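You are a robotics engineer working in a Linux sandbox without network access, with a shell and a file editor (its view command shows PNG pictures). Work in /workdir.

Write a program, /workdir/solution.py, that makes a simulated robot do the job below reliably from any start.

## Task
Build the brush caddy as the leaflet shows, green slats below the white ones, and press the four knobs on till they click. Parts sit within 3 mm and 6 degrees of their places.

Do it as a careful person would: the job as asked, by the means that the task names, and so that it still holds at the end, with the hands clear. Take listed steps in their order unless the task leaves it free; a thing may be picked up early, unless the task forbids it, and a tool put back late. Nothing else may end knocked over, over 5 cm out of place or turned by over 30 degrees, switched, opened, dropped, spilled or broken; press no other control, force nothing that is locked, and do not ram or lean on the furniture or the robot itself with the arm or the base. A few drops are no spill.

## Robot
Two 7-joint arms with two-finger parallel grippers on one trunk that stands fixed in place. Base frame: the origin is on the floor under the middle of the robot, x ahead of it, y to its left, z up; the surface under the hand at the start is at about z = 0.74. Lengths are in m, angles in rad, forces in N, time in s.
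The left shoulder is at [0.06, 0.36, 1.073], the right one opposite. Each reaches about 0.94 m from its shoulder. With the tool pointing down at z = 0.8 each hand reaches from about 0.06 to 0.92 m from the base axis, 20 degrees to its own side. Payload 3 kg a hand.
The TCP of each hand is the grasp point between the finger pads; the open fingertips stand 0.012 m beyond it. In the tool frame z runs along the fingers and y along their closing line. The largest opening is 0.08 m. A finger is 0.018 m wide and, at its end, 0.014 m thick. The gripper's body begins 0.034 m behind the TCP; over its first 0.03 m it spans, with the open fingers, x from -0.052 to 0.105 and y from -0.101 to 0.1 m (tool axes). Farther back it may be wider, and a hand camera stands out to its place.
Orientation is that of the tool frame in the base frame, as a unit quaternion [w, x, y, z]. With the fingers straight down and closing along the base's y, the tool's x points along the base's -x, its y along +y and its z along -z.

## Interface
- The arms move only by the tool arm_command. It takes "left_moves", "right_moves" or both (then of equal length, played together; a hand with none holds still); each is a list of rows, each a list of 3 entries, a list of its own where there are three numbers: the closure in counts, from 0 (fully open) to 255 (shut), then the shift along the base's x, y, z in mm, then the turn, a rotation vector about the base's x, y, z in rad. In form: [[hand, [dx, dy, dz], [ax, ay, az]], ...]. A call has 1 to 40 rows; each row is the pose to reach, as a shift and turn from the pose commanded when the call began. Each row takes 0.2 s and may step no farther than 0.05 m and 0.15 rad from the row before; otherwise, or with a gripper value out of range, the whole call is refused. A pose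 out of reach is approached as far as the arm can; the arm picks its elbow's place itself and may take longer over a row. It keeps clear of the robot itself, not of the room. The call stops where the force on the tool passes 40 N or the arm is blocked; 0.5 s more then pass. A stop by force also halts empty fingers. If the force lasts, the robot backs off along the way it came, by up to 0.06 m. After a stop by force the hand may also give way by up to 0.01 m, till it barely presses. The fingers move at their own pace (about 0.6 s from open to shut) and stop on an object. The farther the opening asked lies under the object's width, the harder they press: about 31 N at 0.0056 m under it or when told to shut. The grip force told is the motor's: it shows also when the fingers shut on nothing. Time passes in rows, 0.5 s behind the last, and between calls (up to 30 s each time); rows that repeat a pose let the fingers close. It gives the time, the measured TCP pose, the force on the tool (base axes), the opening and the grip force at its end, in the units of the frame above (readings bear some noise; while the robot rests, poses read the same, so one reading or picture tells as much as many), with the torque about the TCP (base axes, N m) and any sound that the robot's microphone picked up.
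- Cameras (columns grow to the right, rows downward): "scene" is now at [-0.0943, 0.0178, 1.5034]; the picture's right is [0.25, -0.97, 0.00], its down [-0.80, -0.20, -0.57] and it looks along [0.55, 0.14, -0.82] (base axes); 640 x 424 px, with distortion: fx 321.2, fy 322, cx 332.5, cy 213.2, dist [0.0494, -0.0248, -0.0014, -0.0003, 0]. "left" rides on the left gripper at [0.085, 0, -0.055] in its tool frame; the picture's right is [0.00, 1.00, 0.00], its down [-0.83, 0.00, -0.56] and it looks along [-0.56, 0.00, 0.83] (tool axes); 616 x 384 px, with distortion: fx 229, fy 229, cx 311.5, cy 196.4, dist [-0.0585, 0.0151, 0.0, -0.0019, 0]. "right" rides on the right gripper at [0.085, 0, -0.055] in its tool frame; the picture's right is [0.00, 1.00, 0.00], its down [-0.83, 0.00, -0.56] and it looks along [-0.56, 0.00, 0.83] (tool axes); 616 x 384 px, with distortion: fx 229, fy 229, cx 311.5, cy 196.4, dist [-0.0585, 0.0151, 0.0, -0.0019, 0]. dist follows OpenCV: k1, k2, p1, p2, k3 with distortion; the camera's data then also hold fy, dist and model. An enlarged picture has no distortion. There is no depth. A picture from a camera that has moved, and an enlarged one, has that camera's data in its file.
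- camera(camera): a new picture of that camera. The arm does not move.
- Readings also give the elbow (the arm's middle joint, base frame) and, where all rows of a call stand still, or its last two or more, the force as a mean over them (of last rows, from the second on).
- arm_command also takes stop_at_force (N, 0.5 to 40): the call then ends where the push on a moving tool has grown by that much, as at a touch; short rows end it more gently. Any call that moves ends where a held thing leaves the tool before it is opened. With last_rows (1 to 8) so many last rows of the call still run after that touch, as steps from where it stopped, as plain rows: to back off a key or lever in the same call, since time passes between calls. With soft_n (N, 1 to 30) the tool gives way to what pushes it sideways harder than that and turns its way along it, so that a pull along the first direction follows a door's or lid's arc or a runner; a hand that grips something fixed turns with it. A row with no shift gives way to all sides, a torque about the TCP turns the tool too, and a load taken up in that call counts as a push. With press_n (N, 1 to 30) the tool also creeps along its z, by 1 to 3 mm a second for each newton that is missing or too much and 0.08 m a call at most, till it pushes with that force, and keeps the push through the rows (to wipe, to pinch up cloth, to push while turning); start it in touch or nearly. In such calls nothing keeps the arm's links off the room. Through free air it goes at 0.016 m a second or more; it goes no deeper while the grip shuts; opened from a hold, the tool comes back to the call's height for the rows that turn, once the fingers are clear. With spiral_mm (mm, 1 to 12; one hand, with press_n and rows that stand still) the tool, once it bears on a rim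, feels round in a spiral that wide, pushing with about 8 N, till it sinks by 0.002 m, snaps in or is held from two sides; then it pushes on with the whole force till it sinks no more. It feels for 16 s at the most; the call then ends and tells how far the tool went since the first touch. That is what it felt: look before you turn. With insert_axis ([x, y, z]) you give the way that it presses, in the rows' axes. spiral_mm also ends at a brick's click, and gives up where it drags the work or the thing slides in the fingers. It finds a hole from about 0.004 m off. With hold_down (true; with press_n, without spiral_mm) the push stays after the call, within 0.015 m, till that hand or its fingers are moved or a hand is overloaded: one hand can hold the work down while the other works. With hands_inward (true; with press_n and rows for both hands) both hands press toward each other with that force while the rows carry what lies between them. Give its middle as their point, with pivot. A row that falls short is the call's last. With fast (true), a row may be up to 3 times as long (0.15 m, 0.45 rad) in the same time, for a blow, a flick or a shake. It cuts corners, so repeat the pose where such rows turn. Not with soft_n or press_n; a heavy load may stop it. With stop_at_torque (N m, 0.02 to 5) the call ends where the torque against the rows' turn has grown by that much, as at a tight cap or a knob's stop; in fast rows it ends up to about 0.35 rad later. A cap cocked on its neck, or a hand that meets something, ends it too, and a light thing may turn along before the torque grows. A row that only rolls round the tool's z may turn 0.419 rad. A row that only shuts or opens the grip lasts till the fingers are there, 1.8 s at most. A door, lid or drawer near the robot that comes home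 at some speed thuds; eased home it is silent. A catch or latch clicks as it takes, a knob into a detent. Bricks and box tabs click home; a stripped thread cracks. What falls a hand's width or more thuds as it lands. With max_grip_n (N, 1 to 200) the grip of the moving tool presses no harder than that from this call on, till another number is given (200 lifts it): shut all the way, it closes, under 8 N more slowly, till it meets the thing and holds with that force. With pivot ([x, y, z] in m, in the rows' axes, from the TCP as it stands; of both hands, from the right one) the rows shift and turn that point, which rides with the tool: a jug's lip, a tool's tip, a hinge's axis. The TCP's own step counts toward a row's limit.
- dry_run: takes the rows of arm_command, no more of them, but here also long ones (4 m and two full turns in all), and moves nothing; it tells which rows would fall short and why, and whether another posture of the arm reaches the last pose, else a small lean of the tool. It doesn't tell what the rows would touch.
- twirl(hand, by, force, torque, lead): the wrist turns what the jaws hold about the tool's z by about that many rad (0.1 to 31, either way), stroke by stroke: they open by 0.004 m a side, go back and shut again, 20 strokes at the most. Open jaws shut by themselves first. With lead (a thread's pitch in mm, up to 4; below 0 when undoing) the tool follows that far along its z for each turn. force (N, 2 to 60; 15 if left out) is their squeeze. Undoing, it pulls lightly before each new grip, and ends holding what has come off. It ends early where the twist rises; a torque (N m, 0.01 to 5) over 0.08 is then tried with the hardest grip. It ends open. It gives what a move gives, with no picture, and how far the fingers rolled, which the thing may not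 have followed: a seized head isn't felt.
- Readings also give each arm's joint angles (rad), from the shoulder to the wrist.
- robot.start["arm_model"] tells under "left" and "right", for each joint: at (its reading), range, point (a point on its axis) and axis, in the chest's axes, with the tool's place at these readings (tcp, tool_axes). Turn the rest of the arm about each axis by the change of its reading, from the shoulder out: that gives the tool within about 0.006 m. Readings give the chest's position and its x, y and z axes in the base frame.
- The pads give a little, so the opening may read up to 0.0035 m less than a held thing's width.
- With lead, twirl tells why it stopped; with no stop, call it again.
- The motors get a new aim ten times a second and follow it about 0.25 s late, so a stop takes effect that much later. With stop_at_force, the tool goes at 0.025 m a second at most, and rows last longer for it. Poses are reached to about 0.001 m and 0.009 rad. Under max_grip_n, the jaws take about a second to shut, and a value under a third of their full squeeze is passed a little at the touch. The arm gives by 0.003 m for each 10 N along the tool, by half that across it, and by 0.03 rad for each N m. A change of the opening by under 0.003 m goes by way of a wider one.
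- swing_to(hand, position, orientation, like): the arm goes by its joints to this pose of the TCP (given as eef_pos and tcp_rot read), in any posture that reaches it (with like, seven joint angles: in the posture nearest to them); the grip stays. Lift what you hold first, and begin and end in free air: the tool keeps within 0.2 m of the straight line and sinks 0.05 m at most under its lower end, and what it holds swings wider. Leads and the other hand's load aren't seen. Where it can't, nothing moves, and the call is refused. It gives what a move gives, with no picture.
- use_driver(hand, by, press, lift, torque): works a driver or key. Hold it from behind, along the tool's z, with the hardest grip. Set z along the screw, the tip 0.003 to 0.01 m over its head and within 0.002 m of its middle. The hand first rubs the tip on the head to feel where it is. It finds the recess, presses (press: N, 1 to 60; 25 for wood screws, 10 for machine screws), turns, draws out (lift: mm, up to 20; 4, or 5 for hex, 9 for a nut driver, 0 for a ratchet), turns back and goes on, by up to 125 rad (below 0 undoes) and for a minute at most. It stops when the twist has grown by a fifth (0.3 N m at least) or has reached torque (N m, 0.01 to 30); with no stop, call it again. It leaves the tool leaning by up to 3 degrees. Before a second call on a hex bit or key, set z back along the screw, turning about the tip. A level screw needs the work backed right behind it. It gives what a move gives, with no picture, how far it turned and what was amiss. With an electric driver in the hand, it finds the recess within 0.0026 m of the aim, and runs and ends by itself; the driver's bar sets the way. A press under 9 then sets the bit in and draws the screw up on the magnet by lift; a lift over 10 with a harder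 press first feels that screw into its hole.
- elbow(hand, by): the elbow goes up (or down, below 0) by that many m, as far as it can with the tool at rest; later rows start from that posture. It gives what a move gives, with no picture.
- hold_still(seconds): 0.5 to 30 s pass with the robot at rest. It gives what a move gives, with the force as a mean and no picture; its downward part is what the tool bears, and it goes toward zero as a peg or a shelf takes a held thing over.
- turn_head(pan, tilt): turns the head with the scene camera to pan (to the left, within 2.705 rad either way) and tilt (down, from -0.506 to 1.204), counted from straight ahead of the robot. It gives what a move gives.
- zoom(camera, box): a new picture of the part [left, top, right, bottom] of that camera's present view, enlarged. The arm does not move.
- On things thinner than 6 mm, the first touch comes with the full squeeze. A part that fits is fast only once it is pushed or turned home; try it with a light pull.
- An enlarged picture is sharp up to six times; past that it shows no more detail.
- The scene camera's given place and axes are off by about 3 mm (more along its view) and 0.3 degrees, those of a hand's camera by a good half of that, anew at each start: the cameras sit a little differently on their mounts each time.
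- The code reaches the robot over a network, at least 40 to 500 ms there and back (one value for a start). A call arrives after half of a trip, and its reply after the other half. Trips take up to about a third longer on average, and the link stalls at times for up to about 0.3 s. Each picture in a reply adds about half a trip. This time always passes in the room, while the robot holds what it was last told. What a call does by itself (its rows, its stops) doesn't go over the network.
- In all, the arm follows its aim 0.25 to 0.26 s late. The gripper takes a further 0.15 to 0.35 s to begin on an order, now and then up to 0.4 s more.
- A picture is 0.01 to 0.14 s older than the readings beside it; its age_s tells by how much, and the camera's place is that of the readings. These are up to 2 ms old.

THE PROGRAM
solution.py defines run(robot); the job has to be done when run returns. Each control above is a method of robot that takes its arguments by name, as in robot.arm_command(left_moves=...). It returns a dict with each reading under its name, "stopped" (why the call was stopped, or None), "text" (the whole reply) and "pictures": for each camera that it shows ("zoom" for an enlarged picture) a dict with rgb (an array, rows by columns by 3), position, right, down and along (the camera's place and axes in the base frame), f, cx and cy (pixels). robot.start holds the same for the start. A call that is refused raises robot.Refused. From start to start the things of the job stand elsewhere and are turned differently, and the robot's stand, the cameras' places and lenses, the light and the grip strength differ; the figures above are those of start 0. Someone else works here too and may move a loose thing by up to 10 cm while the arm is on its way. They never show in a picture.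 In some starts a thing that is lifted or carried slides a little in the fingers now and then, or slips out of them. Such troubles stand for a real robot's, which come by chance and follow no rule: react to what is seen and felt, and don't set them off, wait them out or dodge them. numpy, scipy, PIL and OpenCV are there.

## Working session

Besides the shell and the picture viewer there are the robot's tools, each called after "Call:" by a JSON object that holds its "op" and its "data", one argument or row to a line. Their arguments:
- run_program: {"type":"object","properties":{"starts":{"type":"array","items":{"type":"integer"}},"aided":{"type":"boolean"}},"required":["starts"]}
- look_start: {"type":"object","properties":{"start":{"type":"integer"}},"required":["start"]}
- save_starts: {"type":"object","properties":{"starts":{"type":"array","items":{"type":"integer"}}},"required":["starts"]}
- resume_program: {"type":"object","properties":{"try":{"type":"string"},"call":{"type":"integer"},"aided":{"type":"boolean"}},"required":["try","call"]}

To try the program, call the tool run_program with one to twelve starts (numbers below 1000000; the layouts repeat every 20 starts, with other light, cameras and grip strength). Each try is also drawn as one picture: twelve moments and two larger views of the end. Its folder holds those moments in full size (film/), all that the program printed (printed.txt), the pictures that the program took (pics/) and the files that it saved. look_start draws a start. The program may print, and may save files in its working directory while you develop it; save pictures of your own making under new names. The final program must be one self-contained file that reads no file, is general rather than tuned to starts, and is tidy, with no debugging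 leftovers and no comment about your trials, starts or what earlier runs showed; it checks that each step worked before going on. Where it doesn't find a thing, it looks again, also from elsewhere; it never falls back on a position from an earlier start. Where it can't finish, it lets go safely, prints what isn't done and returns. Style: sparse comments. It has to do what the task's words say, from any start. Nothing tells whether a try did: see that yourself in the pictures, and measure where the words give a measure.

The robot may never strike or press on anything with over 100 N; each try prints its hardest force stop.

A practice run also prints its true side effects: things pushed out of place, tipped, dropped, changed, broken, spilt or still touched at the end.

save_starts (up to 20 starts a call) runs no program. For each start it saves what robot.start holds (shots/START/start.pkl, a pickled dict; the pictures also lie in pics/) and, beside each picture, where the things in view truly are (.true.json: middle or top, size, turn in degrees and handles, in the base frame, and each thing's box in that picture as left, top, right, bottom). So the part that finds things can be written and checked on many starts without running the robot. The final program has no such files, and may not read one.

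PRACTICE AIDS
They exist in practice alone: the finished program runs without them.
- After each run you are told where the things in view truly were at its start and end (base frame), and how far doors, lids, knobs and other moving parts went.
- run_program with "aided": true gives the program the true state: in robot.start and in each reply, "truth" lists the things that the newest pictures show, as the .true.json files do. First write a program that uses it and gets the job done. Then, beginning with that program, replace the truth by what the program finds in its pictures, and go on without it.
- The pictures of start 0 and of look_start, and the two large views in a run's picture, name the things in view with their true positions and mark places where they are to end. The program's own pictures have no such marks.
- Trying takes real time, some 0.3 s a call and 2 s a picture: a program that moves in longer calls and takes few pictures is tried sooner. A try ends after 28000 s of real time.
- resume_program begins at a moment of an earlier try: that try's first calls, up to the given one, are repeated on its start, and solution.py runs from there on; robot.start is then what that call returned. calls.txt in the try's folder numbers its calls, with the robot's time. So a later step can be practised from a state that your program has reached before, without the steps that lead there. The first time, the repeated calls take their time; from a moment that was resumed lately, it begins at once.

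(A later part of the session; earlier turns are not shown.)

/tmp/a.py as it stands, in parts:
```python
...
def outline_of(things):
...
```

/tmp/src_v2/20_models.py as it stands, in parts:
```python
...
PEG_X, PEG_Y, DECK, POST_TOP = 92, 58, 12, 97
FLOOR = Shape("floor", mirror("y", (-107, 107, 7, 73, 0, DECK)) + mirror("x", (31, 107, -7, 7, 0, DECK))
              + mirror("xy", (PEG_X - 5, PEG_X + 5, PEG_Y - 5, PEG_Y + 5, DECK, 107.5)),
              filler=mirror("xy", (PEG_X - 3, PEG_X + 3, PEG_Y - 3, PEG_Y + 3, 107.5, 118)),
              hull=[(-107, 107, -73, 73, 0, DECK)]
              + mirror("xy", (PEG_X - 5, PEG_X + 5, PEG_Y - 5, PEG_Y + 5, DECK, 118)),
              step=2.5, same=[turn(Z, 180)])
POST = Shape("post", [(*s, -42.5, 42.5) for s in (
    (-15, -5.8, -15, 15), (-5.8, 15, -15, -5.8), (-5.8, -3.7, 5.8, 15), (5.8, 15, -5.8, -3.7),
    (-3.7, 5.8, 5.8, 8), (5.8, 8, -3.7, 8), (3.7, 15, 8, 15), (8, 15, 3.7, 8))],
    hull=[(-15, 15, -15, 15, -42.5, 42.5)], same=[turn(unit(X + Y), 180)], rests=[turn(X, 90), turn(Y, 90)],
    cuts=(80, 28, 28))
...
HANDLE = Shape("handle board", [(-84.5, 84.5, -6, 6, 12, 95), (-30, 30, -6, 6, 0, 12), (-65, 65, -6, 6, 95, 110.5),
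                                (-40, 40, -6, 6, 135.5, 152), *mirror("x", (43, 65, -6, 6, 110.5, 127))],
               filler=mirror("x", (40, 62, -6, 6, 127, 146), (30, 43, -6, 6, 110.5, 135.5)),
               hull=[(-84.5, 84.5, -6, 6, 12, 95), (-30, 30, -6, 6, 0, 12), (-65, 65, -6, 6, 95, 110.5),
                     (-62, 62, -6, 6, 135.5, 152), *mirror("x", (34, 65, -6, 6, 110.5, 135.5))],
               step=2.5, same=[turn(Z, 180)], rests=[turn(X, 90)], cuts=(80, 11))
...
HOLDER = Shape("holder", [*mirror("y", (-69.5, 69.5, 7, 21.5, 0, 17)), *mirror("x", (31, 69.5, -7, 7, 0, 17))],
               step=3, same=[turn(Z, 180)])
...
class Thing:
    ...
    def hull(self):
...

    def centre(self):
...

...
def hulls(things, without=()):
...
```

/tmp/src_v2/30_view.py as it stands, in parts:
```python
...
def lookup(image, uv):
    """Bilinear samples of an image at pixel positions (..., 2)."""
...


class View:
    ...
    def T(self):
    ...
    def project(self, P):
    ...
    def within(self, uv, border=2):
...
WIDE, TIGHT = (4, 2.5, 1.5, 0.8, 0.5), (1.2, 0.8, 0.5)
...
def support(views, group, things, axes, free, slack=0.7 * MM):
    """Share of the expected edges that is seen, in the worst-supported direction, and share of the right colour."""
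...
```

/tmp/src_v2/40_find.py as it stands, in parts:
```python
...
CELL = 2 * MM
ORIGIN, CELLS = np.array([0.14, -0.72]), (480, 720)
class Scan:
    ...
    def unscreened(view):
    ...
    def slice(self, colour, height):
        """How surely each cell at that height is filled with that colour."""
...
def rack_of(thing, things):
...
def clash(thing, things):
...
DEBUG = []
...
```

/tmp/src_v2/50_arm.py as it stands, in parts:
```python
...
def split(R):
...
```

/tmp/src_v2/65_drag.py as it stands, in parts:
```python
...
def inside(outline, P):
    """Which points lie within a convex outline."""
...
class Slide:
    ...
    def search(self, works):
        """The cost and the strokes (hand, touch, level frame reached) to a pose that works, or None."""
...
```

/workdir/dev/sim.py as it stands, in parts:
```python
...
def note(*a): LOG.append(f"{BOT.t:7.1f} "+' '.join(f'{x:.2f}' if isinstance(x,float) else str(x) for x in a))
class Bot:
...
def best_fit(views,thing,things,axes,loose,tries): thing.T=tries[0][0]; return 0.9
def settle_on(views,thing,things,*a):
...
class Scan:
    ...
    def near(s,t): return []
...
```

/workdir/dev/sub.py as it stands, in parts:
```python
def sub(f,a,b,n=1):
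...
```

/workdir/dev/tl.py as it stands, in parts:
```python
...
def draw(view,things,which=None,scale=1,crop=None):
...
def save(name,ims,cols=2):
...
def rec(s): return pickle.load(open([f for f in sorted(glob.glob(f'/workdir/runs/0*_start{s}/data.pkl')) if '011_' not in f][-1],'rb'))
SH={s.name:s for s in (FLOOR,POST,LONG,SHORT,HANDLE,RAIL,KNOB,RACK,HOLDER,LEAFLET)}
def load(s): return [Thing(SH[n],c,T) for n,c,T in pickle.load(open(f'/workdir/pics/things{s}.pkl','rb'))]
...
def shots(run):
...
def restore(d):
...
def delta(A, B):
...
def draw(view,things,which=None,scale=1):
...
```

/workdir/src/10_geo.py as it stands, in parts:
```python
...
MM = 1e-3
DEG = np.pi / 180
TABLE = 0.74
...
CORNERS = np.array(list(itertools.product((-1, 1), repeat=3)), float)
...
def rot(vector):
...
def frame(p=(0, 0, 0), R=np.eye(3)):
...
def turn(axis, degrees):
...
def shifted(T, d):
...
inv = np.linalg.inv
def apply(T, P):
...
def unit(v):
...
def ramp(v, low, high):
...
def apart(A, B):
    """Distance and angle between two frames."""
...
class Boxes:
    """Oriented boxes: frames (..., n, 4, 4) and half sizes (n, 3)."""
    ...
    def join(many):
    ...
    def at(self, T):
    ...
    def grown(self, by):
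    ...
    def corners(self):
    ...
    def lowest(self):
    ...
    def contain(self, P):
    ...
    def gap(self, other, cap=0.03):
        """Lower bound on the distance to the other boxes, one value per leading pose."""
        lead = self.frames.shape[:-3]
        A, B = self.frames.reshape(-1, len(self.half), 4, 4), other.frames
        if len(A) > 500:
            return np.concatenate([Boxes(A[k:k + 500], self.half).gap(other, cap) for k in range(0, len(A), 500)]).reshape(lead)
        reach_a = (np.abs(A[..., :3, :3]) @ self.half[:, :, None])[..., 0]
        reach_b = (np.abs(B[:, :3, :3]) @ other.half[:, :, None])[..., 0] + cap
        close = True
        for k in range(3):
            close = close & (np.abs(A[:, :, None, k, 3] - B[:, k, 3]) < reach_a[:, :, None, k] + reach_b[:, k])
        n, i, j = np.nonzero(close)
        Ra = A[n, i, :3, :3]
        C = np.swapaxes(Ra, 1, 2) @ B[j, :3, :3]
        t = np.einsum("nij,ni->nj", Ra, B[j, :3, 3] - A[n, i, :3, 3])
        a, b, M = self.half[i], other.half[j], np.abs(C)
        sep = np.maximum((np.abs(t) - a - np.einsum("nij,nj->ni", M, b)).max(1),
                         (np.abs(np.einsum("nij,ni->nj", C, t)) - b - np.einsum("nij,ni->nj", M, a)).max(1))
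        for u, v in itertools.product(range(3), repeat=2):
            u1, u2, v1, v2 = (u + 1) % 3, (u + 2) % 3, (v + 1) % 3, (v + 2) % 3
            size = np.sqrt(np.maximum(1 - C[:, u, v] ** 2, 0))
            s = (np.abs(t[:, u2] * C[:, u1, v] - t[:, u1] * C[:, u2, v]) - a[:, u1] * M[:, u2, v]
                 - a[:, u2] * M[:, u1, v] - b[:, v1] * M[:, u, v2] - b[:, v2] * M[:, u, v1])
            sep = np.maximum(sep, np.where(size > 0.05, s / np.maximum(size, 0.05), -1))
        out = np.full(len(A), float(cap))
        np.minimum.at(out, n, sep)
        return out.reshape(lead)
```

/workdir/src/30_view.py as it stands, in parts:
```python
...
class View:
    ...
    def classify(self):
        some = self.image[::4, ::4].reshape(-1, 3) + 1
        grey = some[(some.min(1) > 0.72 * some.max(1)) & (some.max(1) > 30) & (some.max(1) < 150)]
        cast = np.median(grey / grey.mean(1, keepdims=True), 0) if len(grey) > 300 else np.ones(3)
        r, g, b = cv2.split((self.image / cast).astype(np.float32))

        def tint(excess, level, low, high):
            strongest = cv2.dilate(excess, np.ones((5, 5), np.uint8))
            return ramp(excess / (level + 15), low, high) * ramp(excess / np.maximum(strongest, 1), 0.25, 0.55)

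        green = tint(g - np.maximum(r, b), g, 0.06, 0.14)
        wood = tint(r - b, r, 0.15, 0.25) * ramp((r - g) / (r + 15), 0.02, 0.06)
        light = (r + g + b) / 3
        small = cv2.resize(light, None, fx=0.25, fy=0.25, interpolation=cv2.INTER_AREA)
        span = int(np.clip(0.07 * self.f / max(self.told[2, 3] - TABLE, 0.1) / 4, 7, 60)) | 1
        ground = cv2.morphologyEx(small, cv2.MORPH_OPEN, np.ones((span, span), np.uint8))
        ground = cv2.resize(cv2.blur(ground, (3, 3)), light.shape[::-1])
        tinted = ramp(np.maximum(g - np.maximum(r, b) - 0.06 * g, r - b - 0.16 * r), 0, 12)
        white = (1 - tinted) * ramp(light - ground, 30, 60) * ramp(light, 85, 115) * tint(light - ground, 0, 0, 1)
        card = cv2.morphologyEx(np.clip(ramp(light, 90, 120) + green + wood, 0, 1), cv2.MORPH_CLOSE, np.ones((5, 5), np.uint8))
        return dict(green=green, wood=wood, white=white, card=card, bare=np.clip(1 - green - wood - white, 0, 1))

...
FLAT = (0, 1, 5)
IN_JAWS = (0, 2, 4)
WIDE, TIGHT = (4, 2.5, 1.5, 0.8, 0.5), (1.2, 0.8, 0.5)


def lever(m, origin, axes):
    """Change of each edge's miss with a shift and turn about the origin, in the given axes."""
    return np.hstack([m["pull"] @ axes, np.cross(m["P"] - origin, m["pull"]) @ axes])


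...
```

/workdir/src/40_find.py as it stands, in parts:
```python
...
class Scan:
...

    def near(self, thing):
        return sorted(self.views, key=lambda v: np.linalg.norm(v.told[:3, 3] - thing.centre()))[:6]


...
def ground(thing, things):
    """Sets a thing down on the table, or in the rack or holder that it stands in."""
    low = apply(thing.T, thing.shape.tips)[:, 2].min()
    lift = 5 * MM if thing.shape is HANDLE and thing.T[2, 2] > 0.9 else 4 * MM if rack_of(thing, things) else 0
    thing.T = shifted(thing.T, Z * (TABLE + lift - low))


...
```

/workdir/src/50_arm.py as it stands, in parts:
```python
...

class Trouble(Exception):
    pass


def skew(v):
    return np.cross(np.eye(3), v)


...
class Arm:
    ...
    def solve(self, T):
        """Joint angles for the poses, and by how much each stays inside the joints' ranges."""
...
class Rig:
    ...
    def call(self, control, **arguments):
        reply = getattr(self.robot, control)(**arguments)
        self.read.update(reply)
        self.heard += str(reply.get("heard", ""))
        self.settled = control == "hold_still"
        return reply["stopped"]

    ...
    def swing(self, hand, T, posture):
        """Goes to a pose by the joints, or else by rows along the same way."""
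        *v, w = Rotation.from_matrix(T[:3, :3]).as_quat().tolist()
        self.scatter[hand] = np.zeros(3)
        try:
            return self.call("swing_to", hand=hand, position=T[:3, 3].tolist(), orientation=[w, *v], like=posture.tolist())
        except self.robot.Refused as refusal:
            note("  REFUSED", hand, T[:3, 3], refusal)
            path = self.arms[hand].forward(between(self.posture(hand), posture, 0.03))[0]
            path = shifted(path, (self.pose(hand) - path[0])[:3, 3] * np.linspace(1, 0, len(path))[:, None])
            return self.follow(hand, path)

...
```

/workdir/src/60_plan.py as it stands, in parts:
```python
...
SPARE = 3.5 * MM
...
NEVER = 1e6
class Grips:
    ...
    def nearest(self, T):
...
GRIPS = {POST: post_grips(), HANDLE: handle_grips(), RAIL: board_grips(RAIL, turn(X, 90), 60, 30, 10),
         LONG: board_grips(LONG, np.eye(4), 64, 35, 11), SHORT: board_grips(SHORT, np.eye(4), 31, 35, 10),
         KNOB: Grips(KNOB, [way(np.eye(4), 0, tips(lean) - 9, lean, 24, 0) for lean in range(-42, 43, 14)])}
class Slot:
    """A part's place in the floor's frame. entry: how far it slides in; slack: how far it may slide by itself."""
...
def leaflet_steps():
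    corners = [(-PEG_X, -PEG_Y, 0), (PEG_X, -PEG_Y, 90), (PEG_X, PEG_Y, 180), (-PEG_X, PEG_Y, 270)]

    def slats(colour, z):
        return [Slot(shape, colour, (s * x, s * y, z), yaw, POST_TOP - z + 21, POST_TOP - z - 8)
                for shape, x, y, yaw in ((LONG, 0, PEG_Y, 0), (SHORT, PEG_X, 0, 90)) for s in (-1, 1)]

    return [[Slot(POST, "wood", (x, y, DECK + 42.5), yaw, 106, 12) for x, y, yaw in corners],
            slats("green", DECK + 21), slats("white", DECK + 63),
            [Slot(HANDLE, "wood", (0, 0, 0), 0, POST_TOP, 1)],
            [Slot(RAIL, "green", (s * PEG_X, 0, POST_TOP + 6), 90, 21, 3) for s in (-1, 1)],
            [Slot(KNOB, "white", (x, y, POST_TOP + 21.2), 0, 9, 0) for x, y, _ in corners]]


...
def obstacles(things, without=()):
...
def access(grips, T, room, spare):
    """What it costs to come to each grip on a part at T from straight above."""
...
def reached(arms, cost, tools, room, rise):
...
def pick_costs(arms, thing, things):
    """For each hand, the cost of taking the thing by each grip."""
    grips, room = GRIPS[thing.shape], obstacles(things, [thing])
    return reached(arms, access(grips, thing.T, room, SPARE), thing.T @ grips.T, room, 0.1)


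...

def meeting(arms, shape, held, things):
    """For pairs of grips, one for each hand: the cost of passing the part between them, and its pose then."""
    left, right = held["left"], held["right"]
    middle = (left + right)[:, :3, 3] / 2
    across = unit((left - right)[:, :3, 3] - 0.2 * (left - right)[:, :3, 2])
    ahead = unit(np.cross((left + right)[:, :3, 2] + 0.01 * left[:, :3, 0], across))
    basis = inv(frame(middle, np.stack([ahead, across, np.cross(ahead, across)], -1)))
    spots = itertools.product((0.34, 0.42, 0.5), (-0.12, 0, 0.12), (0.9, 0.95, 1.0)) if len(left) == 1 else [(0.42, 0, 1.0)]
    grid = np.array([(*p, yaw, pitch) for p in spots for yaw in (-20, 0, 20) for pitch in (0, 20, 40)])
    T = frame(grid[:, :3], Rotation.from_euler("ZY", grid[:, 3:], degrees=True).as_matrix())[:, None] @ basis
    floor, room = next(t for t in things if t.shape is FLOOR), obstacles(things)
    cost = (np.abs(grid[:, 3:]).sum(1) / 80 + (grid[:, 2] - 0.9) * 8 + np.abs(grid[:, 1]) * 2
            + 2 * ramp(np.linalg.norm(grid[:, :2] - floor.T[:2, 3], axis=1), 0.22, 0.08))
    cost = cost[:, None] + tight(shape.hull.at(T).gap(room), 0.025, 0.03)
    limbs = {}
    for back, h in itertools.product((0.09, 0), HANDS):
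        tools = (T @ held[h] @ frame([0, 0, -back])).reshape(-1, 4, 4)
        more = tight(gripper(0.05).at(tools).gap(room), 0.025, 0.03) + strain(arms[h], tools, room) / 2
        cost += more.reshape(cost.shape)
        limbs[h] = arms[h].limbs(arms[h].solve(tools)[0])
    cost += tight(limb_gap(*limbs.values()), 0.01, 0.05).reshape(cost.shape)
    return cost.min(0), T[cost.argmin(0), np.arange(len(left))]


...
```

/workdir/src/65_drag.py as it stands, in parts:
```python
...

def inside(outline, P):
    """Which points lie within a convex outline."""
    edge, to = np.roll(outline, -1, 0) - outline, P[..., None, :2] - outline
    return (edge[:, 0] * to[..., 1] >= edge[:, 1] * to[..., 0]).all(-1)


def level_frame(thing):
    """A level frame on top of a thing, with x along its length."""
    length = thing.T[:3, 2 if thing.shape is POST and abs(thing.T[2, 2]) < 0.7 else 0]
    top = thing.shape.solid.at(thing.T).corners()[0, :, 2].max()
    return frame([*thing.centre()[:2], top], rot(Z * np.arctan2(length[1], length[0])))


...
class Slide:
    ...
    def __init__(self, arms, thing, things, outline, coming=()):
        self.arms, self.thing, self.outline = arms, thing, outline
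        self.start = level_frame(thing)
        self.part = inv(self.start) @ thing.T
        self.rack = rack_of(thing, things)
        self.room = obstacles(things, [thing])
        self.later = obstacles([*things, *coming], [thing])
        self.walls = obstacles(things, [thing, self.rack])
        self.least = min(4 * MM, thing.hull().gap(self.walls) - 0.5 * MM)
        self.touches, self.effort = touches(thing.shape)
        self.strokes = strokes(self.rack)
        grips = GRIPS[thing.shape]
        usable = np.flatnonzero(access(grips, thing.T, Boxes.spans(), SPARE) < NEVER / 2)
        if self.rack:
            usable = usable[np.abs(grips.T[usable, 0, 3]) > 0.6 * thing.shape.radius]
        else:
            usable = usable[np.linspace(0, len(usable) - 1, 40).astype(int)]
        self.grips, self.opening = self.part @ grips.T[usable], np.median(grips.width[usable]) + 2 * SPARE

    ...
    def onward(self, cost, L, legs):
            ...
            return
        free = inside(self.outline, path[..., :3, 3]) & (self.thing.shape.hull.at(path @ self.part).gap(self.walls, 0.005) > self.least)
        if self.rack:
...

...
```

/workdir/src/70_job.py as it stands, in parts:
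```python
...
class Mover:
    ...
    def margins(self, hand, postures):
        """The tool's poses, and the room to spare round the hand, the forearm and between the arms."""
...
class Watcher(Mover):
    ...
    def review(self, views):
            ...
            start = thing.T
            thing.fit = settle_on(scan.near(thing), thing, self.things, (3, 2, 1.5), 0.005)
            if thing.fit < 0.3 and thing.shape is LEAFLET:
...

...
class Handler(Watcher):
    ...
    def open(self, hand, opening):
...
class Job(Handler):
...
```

View /workdir/pics/show.png

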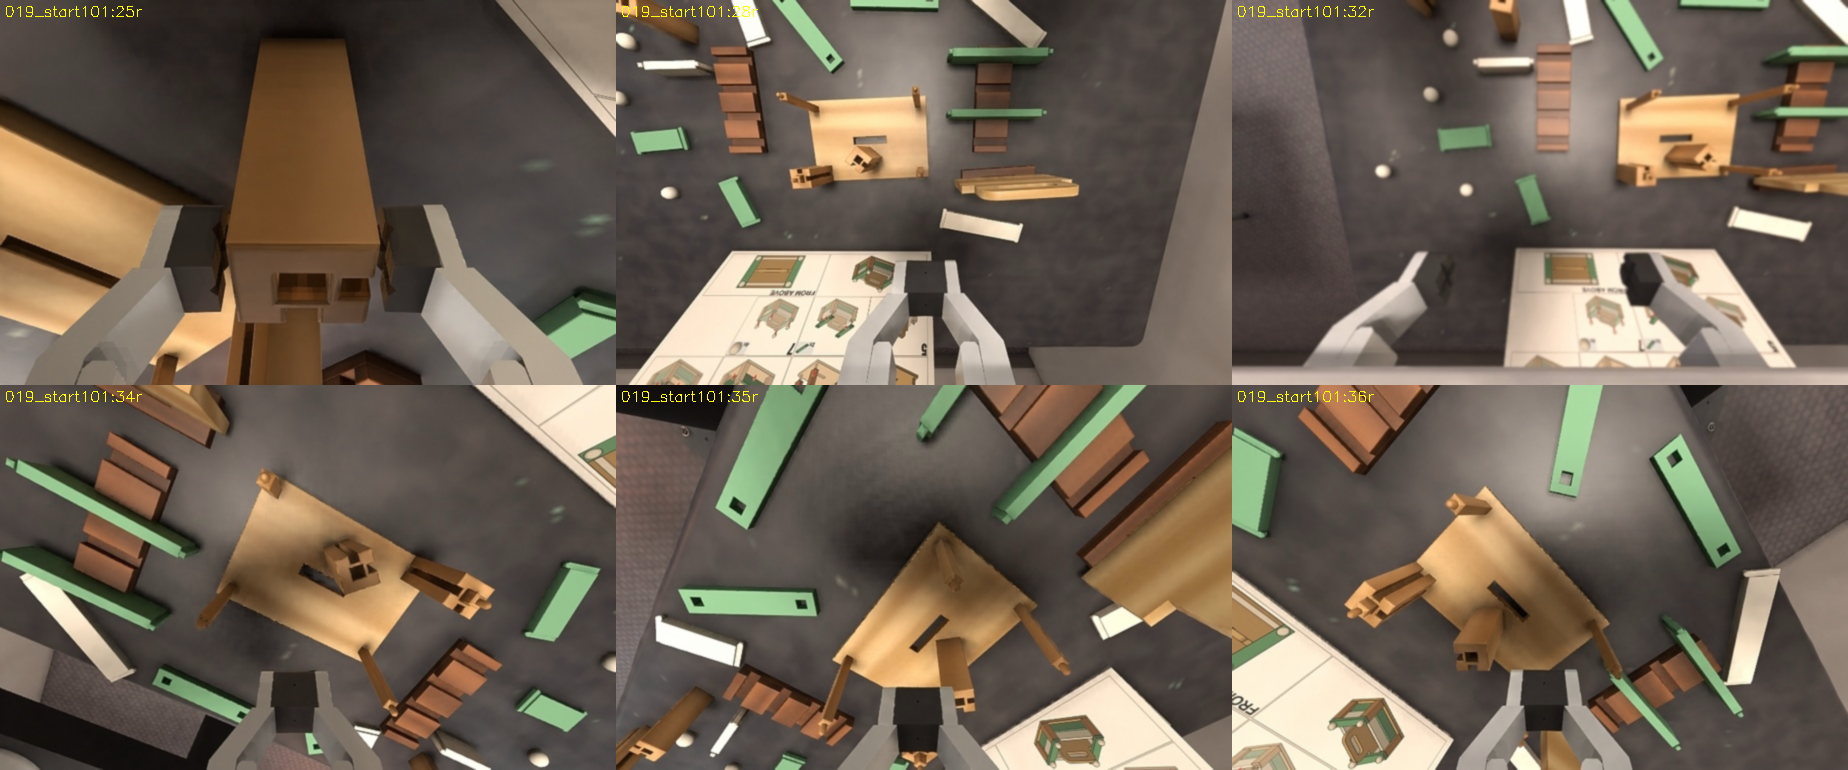

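```bash
cd /workdir; cat > /tmp/f.py <<'EOF'
import sys; sys.argv=sys.argv[:1]
exec(open('/workdir/dev/sim.py').read().split("if __name__")[0])
rd,th,held,hand,goal=pickle.load(open('/tmp/fail45.pkl','rb'))
BOT=Bot(rec(45)['start']); job=Job(BOT); job.rig.read.update(rd); job.things=[Thing(SH[n],c,T) for n,c,T in th]
q,play=job.arms[hand].solve(goal[None]); print(q,play,job.margins(hand,q)[1]*1000, goal)
print(cv2.__version__, hasattr(cv2,'createLineSegmentDetector'), hasattr(cv2,'ximgproc'))
EOF
python3 /tmp/f.py
```

```text
[[ 1.26  0.56 -0.    2.06 -0.    0.52 -3.48]] [0.29] [[ -4.59  38.14 106.85]] [[-0.02  1.   -0.    0.24]
 [ 1.    0.02 -0.    0.2 ]
 [-0.   -0.   -1.    0.8 ]
 [ 0.    0.    0.    1.  ]]
4.12.0 True False
```

```bash
cd /workdir; cat > src/45_hunt.py <<'EOF'


# ---------------------------------------------------------------- finding a part that lies anyhow

CUBE = Rotation.create_group("O").as_matrix()
RIMS = np.array([(a, b) for a, b in itertools.combinations(CORNERS, 2) if (a != b).sum() == 1])


class Lines:
    """The straight edges in some views that the known things do not account for."""
    BINS = 12

    def __init__(self, views, things):
        self.views, self.things, self.lines, self.maps = views, things, [], []
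        for view in views:
            found = cv2.createLineSegmentDetector().detect(view.image.mean(2).astype(np.uint8))[0]
            found = np.zeros((0, 2, 2)) if found is None else found.reshape(-1, 2, 2)
            P, D = map(np.concatenate, zip(*(view.edges(t, hulls(things, [t]))[:2] for t in things)))
            known = self.drawn(view, view.project(np.stack([P - 3 * MM * D, P + 3 * MM * D], 1))[0], 2)
            fresh = (self.cover(known, found) < 0.5) & (lookup(Scan.unscreened(view), found.mean(1)) > 0.5)
            self.lines.append(found[fresh])
            self.maps.append(self.drawn(view, found[fresh], 3))

    def slant(self, ends):
        d = ends[..., 1, :] - ends[..., 0, :]
        return np.arctan2(d[..., 1], d[..., 0]) / np.pi * self.BINS

    def drawn(self, view, ends, blur):
        """For each slant, a map of how near a line of that slant is."""
        maps = np.ones((self.BINS, *view.size[::-1]), np.uint8)
        for k, blank in enumerate(maps):
            cv2.polylines(blank, ends[(self.slant(ends) - k + 1) % self.BINS < 2].round().astype(np.int32), False, 0)
            blank[:] = 255 * np.exp(-0.5 * (np.minimum(cv2.distanceTransform(blank, cv2.DIST_L2, 3), 99) / blur) ** 2)
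        maps[:, [0, -1]] = maps[:, :, [0, -1]] = 0
        return maps

    def cover(self, maps, ends):
        share = np.linspace(0.1, 0.9, 5)[:, None]
        uv = np.clip(ends[..., :1, :] * (1 - share) + ends[..., 1:, :] * share, 0, np.array(maps.shape[:0:-1]) - 1).round().astype(int)
        return maps[self.slant(ends).round().astype(int)[..., None] % self.BINS, uv[..., 1], uv[..., 0]].mean(-1) / 255

    def rods(self, longest):
        """The best attested of these edges in space, as pairs of points."""
        heights = TABLE + np.array(list(itertools.product(np.arange(3, 190, 3) * MM, repeat=2)))
        taken, rated = hulls(self.things).grown(2 * MM), []
        for view, lines in zip(self.views, self.lines):
            eye = view.T[:3, 3]
            rays = np.dstack([(lines - view.c) / view.f, np.ones((len(lines), 2))]) @ view.T[:3, :3].T
            for ray in rays[(rays[..., 2] < -0.2).all(1) & (np.linalg.norm(rays[:, 0] - rays[:, 1], axis=1) > 0.05)]:
                ends = eye + ((heights - eye[2]) / ray[:, 2])[..., None] * ray
                length = np.linalg.norm(ends[:, 0] - ends[:, 1], axis=1)
                score = sum(self.cover(maps, v.project(ends)[0]) for v, maps in zip(self.views, self.maps) if v is not view)
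                k = np.argmax(score * (length < longest + 5 * MM))
                if ends[k, :, 2].max() > TABLE + 7 * MM and not taken.contain(ends[k].mean(0)[None])[0]:
                    rated.append((score[k] * np.sqrt(length[k]), ends[k]))
        return [ends for _, ends in sorted(rated, key=lambda r: -r[0])[:16]]

    def rate(self, blocks, half):
        """How much of a block's visible edges is borne out, at each of its poses."""
        ends = apply(blocks, (RIMS * half).reshape(-1, 3)).reshape(-1, len(RIMS), 2, 3)
        length, seen, due = np.abs(RIMS[:, 0] - RIMS[:, 1]) @ half, 0, 0
        for view, maps in zip(self.views, self.maps):
            eye = np.einsum("nij,ni->nj", blocks[:, :3, :3], view.T[:3, 3] - blocks[:, :3, 3])
            visible = (eye[:, None] * RIMS.mean(1) > half).any(2)
            seen, due = seen + visible * self.cover(maps, view.project(ends)[0]) @ length, due + visible @ length
        return seen / due

    def poses(self, shape):
        """The likeliest poses of a shape that has one of its edges on one of these."""
        middle, half = shape.hull.frames[0], shape.hull.half[0]
        spins = rot(np.arange(0, 360, 10)[:, None] * DEG * X)
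        local = []
        for R in CUBE[CUBE[:, 0].sum(1) > 0][::1 if shape is HANDLE else 2]:
            size = np.abs(R) @ half
            local += [(size[0], frame(R=spins) @ frame([x, *size[1:]], R)) for x in np.arange(-size[0], size[0], 4 * MM)]
        rated = []
        for a, b in self.rods(2 * half.max()):
            along, far = unit(b - a), np.linalg.norm(b - a)
            side = unit(np.cross(along, [0.3, 0.5, 0.8]))
            fitting = [T for size, T in local if abs(T[0, 0, 3]) < size - far / 2 + 4 * MM]
            blocks = frame((a + b) / 2, np.column_stack([along, side, np.cross(along, side)])) @ np.reshape(fitting, (-1, 4, 4))
            blocks = blocks[shape.hull.at(blocks @ inv(middle)).lowest() > TABLE - 4 * MM]
            score = self.rate(blocks, half)
            rated += [(score[k], blocks[k] @ inv(middle)) for k in np.argsort(-score)[:2]]
        return [T for _, T in sorted(rated, key=lambda r: -r[0])[:10]]


def guises(shape):
    """Turns of a shape that leave its main block as it is and that tell apart."""
    if shape is POST:
        return [turn(Z, yaw) for yaw in range(0, 360, 90)]
    return [np.eye(4), shape.hull.frames[0] @ turn(Y, 180) @ inv(shape.hull.frames[0])][:1 + (shape is HANDLE)]


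def hunt(views, shape, colour, things):
    """A part in whatever pose, or None."""
    best, loose = None, np.array([0.005, 0.005, 0.005, 0.15, 0.15, 0.15])
    for start in Lines(views, things).poses(shape):
        thing = Thing(shape, colour, start)
        best_fit(views, thing, things, np.eye(3), loose, [(start @ guise, WIDE, 0) for guise in guises(shape)])
        edges, share = support(views, [thing], things, np.eye(3), range(6))
        thing.fit = np.sqrt(max(edges, 0)) * share
        DEBUG.append((thing, start, edges, share, clash(thing, things)))
        if thing.fit > (best.fit if best else 0.45) and not clash(thing, things) and thing.hull().lowest() > TABLE - 3 * MM:
            best = thing
    return best
EOF
cat > dev/t19.py <<'EOF'
# hunt test: RUN shape colour n1,n2,.. [remove-nearest x,y]
exec(open('/workdir/dev/tl.py').read())
run,name,colour,ns=sys.argv[1:5]; S=shots(run); R=[restore(S[int(n)]) for n in ns.split(',')]
views=[r[0] for r in R]; things=R[-1][1]
t0=time.time(); L=Lines(views,things); t1=time.time(); rods=L.rods(0.17); print(t1-t0,time.time()-t1,[len(l) for l in L.lines])
t0=time.time(); f=hunt(views,SH[name],colour,things); print('hunt',time.time()-t0)
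for t,start,e,s,c in DEBUG: print(t.centre().round(3),t.T[2,:3].round(2),f'{e:.2f} {s:.2f} {t.fit:.2f}',c,delta(start,t.T))
ims=[]
for v,l in zip(views,L.lines):
    im=draw(v,things+([f] if f else []),[f] if f else [])
    cv2.polylines(im,l.round().astype(np.int32),False,(255,255,0),1)
    cv2.polylines(im,v.project(np.array(rods))[0].round().astype(np.int32),False,(255,0,255),1)
    ims.append(im)
save('show',ims,3)
EOF
python3 dev/t19.py 019_start101 post wood 28,29,32,34,35,36
```

```text
0.7133667469024658 1.997126817703247 [116, 81, 108, 113, 114, 127]
hunt 5.0191309452056885
[0.66 0.08 0.79] [ 0.  0. -1.] 0.62 1.00 0.79 False d[ 1.1  1.4 -4.5] r[   0.6   -5.2 -175.3]
[0.66 0.08 0.79] [ 0.  0. -1.] 0.62 1.00 0.79 False d[-1.4  1.1 -4.5] r[  3.   -2.4 -85.4]
[0.66 0.08 0.79] [ 0.  0. -1.] 0.64 1.00 0.80 False d[-1.2  2.3  0.9] r[0.2 4.1 0.1]
[0.66 0.08 0.79] [ 0.  0. -1.] 0.64 1.00 0.80 False d[-2.3 -1.2  0.9] r[-3.1  3.4 90. ]
[0.66 0.08 0.78] [0.1  0.13 0.99] 0.33 0.97 0.56 True d[-0.3  0.1 -1.7] r[-1.4 -1.6 95. ]
[0.66 0.08 0.78] [0.1  0.13 0.99] 0.33 0.97 0.56 True d[-0.1 -0.3 -1.7] r[  -0.2    2.9 -174.9]
[ 0.88 -0.12  0.76] [ 0.79 -0.61 -0.03] 0.27 0.58 0.30 True d[-0.8 -4.8 -0.3] r[  1.6  -6.6 176.5]
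[ 0.88 -0.12  0.76] [ 0.79 -0.61 -0.03] 0.27 0.58 0.30 True d[ 4.8 -0.8 -0.3] r[ -4.2   2.6 -93.3]
[ 0.88 -0.13  0.76] [ 0.56 -0.83  0.04] 0.00 0.00 0.00 True d[-5.9  2.   0.6] r[2.3 0.5 6.3]
[ 0.88 -0.13  0.76] [0.83 0.56 0.04] 0.00 0.00 0.00 True d[-2.1 -6.   0.1] r[-0.5  2.3  6.4]
```

View /workdir/pics/show.png

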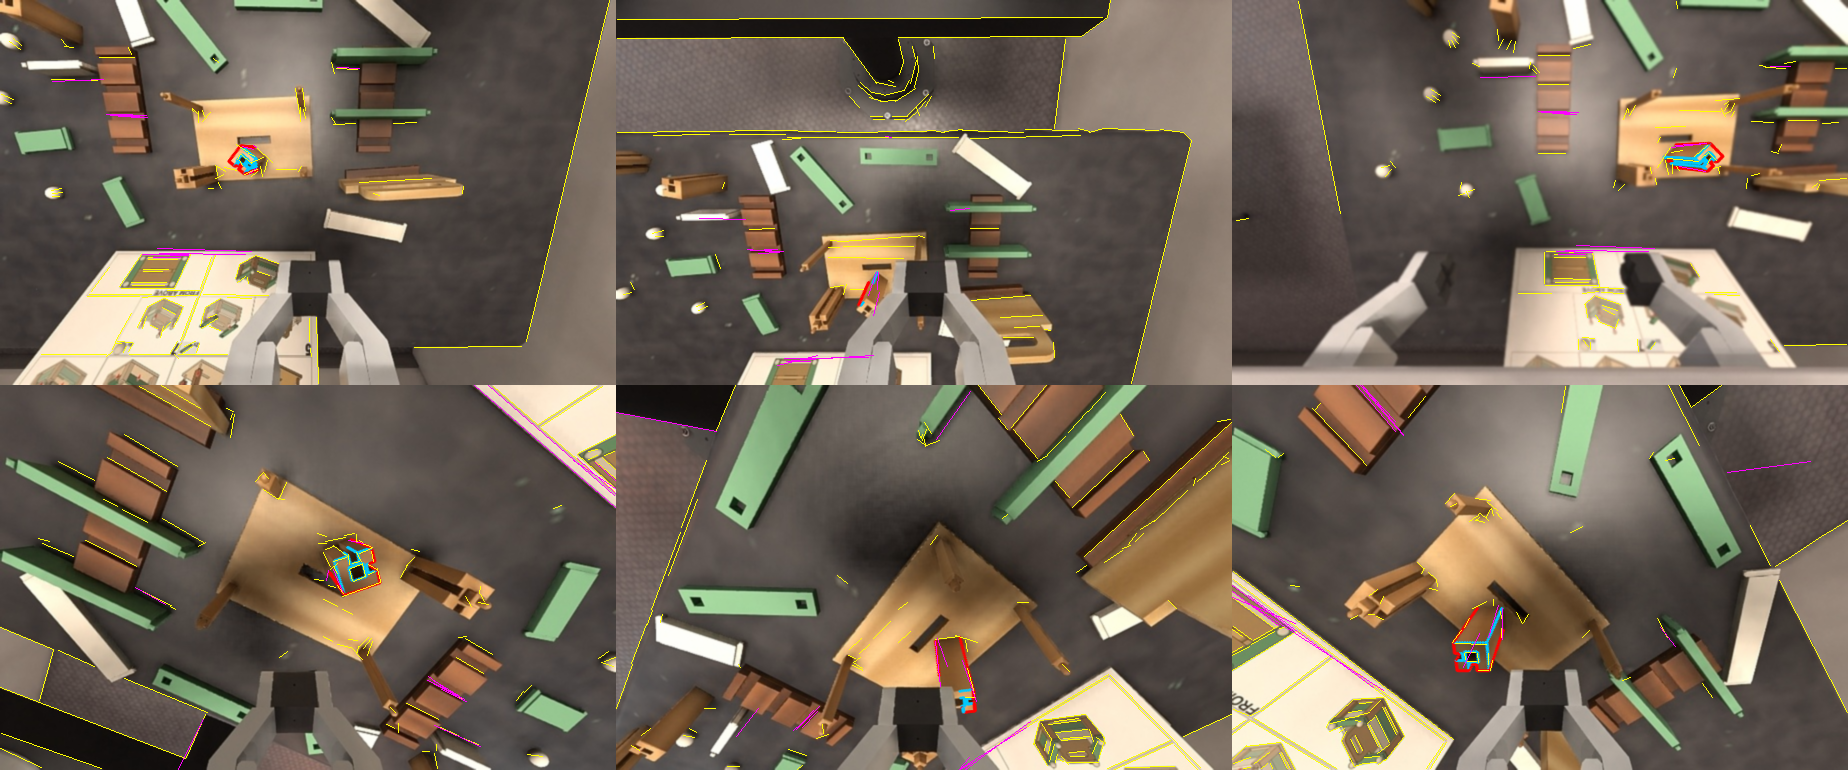

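```bash
cd /workdir; python3 - <<'EOF'
import re,glob,numpy as np
for f in sorted(glob.glob('/workdir/runs/019*/log.txt')):
    k=0; out=[]
    for l in open(f):
        m=re.search(r'p(\d+) +seated d\[(.*?)\] r\[(.*?)\] (\S+)',l)
        if m:
            d=np.array(m[2].split(),float); r=np.array(m[3].split(),float); k+=1
            if float(m[4])<0.7 or np.abs(d).max()>1.3 or np.abs(r).max()>2: out.append(f"  #{k} p{m[1]} d{d} r{r} {m[4]}")
    print(f[14:27],k); print('\n'.join(out))
EOF
```

```text
019_start100/ 17
  #7 p65 d[ 0.  0. 15.] r[-0. -0.  0.] 0.24
  #8 p78 d[-0.  -0.  46.1] r[0. 0. 0.] 0.25
  #13 p125 d[-0.1  0.2  1.5] r[-0.1 -0.   0. ] 0.83
019_start101/ 3

019_start102/ 19

019_start103/ 19
  #8 p68 d[0. 0. 0.] r[0. 0. 0.] 0.00
019_start104/ 19
  #8 p85 d[-0. -0. 20.] r[ 0.   0.  -0.1] 0.24
  #13 p131 d[-0.1 -0.1  1.4] r[-0.1 -0.   0.1] 0.71
019_start106/ 19
  #13 p109 d[0.5 0.2 1.4] r[-0.1  0.1 -0.2] 0.78
```

```bash
cd /workdir; cp -r src /tmp/src_v3; cat dev/sub.py; cat > /tmp/e1.py <<'EOF'
exec(open('/workdir/dev/sub.py').read())
# --- views
sub('30', "return dict(green=green, wood=wood, white=white, card=card, bare=np.clip(1 - green - wood - white, 0, 1))",
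 "return dict(green=green, wood=wood, white=white, card=card, shade=np.clip(1 - green - wood, 0, 1),\n                    bare=np.clip(1 - green - wood - white, 0, 1))")
sub('30', "IN_JAWS = (0, 2, 4)\n", "")
sub('30', '''def lever(m, origin, axes):''', '''def nearest(views, P):
    """The few views that show a point best."""
    showing = [v for v in views if v.within(v.project(P)[0], 10)]
    return sorted(showing, key=lambda v: np.linalg.norm(v.told[:3, 3] - P) / v.f)[:6]


def lever(m, origin, axes):''')
# --- find
sub('40', '''    def near(self, thing):
        return sorted(self.views, key=lambda v: np.linalg.norm(v.told[:3, 3] - thing.centre()))[:6]
''', '''    def traces(self, colour):
        """The places that have the most of a colour that the known things do not account for."""
        filled = cv2.blur(np.max([self.slice(colour, height * MM) for height in (11, 28, 45)], 0), (9, 9))
        cells = np.argwhere((filled == ndimage.maximum_filter(filled, 41)) & (filled > 0.25))
        return [np.r_[ORIGIN + c * CELL, TABLE] for c in cells[np.argsort(-filled[tuple(cells.T)])[:3]]]
''')
sub('40', "settle_on(scan.near(thing), thing,", "settle_on(nearest(views, thing.centre()), thing,")
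sub('40', '''    lift = 5 * MM if thing.shape is HANDLE and thing.T[2, 2] > 0.9 else 4 * MM if rack_of(thing, things) else 0
''', '''    holders = [np.linalg.norm((t.T - thing.T)[:2, 3]) < 0.03 for t in things if t.shape is HOLDER]
    lift = 5 * MM if thing.shape is HANDLE and thing.T[2, 2] > 0.9 and all(holders) else 4 * MM if rack_of(thing, things) else 0
''')
# --- hunt
sub('45', '''    """The straight edges in some views that the known things do not account for."""
    BINS = 12

    def __init__(self, views, things):''', '''    """The straight edges, in some views, that border on a colour and that the known things do not account for."""
    BINS = 12

    def __init__(self, views, colour, things):''')
sub('45', '''            fresh = (self.cover(known, found) < 0.5) & (lookup(Scan.unscreened(view), found.mean(1)) > 0.5)
''', '''            likely = cv2.dilate(view.colours[colour], np.ones((7, 7), np.uint8)) * Scan.unscreened(view)
            fresh = (self.cover(known, found) < 0.5) & (lookup(likely, found.mean(1)) > 0.3)
''')
sub('45', "Lines(views, things).poses", "Lines(views, colour, things).poses")
sub('45', '"""Turns of a shape that leave its main block as it is and that tell apart."""', '"""The ways in which a shape can fill its main block."""')
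# --- arm
sub('50', '''class Trouble(Exception):
    pass
''', '''class Trouble(Exception):
    pass


class Refusal(Trouble):
    pass
''')
sub('50', '''        reply = getattr(self.robot, control)(**arguments)
        self.read.update(reply)''', '''        try:
            reply = getattr(self.robot, control)(**arguments)
        except self.robot.Refused as refusal:
            raise Refusal(str(refusal)) from refusal
        self.read.update(reply)''')
sub('50', '''        except self.robot.Refused as refusal:
            note("  REFUSED", hand, T[:3, 3], refusal)''', '''        except Refusal:
            note("  REFUSED", hand, T[:3, 3])''')
# --- plan
sub('60', 'Slot(HANDLE, "wood", (0, 0, 0), 0, POST_TOP, 1)', 'Slot(HANDLE, "wood", (0, 0, 1.5), 0, POST_TOP, 1)')
sub('60', '''    grips, room = GRIPS[thing.shape], obstacles(things, [thing])
    return reached(arms, access(grips, thing.T, room, SPARE), thing.T @ grips.T, room, 0.1)''',
'''    grips, room = GRIPS[thing.shape], obstacles(things, [thing])
    pinned = thing.shape.hull.at(shifted(thing.T, np.outer((0.01, 0.02, 0.04), Z))).gap(room).min() < -4 * MM
    return reached(arms, access(grips, thing.T, room, SPARE) + NEVER * pinned, thing.T @ grips.T, room, 0.1)''')
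sub('60', '''def meeting(arms, shape, held, things):''', '''def meeting(arms, shape, held, things, hazard=None):''')
sub('60', '''    spots = itertools.product((0.34, 0.42, 0.5), (-0.12, 0, 0.12), (0.9, 0.95, 1.0)) if len(left) == 1 else [(0.42, 0, 1.0)]''',
'''    spots = itertools.product((0.28, 0.35, 0.42, 0.5), (-0.2, -0.1, 0, 0.1, 0.2), (0.9, 0.95, 1.0)) if hazard else [(0.42, 0, 1.0)]''')
sub('60', '''    floor, room = next(t for t in things if t.shape is FLOOR), obstacles(things)
    cost = (np.abs(grid[:, 3:]).sum(1) / 80 + (grid[:, 2] - 0.9) * 8 + np.abs(grid[:, 1]) * 2
            + 2 * ramp(np.linalg.norm(grid[:, :2] - floor.T[:2, 3], axis=1), 0.22, 0.08))
''', '''    room = obstacles(things)
    cost = np.abs(grid[:, 3:]).sum(1) / 80 + (grid[:, 2] - 0.9) * 8 + np.abs(grid[:, 1]) * 2 + (6 * hazard(grid) if hazard else 0)
''')
# --- drag
sub('65', '''def inside(outline, P):
    """Which points lie within a convex outline."""
    edge, to = np.roll(outline, -1, 0) - outline, P[..., None, :2] - outline
    return (edge[:, 0] * to[..., 1] >= edge[:, 1] * to[..., 0]).all(-1)
''', '''def outline_of(P):
    return cv2.convexHull(P[:, :2].astype(np.float32))[:, 0].astype(float)


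def inward(outline, P):
    """How far points lie within a convex outline, seen from above."""
    edge, to = unit(np.roll(outline, -1, 0) - outline), P[..., None, :2] - outline
    return (edge[:, 0] * to[..., 1] - edge[:, 1] * to[..., 0]).min(-1)
''')
sub('65', "top = thing.shape.solid.at(thing.T).corners()[0, :, 2].max()", "top = thing.hull().corners()[0, :, 2].max()")
sub('65', '''        self.walls = obstacles(things, [thing, self.rack])
        self.least = min(4 * MM, thing.hull().gap(self.walls) - 0.5 * MM)
''', '''        self.walls = obstacles(things, [thing, self.rack])
        floor = next(t for t in things if t.shape is FLOOR)
        deck, pegs = outline_of(floor.hull().corners()[0]), Boxes(floor.hull().frames[1:], FLOOR.hull.half[1:])
        if inward(deck, thing.centre()) > 0 and thing.hull().lowest() > TABLE + 9 * MM:
            self.outline, self.walls = deck, Boxes.join([obstacles(things, [thing, floor]), pegs])
        self.least = min(4 * MM, thing.hull().gap(self.walls) - 0.5 * MM)
''')
sub('65', "free = inside(self.outline, path[..., :3, 3]) & (self.thing.shape.hull.at(path @ self.part).gap(self.walls, 0.005) > self.least)",
 "free = self.thing.shape.hull.at(path @ self.part).gap(self.walls, 0.005) > self.least\n        free &= inward(self.outline, path[..., :3, 3]) > min(0.01, inward(self.outline, L[:3, 3]))")
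EOF
python3 /tmp/e1.py
```

```text
def sub(f,a,b,n=1):
    f=[g for g in __import__('glob').glob('/workdir/src/*.py')+__import__('glob').glob('/workdir/dev/*.py') if g.split('/')[-1].startswith(f)][0]
    s=open(f).read(); assert s.count(a)>=1,(f,a); assert n==0 or s.count(a)==1,('many',f,a)
    open(f,'w').write(s.replace(a,b))
```

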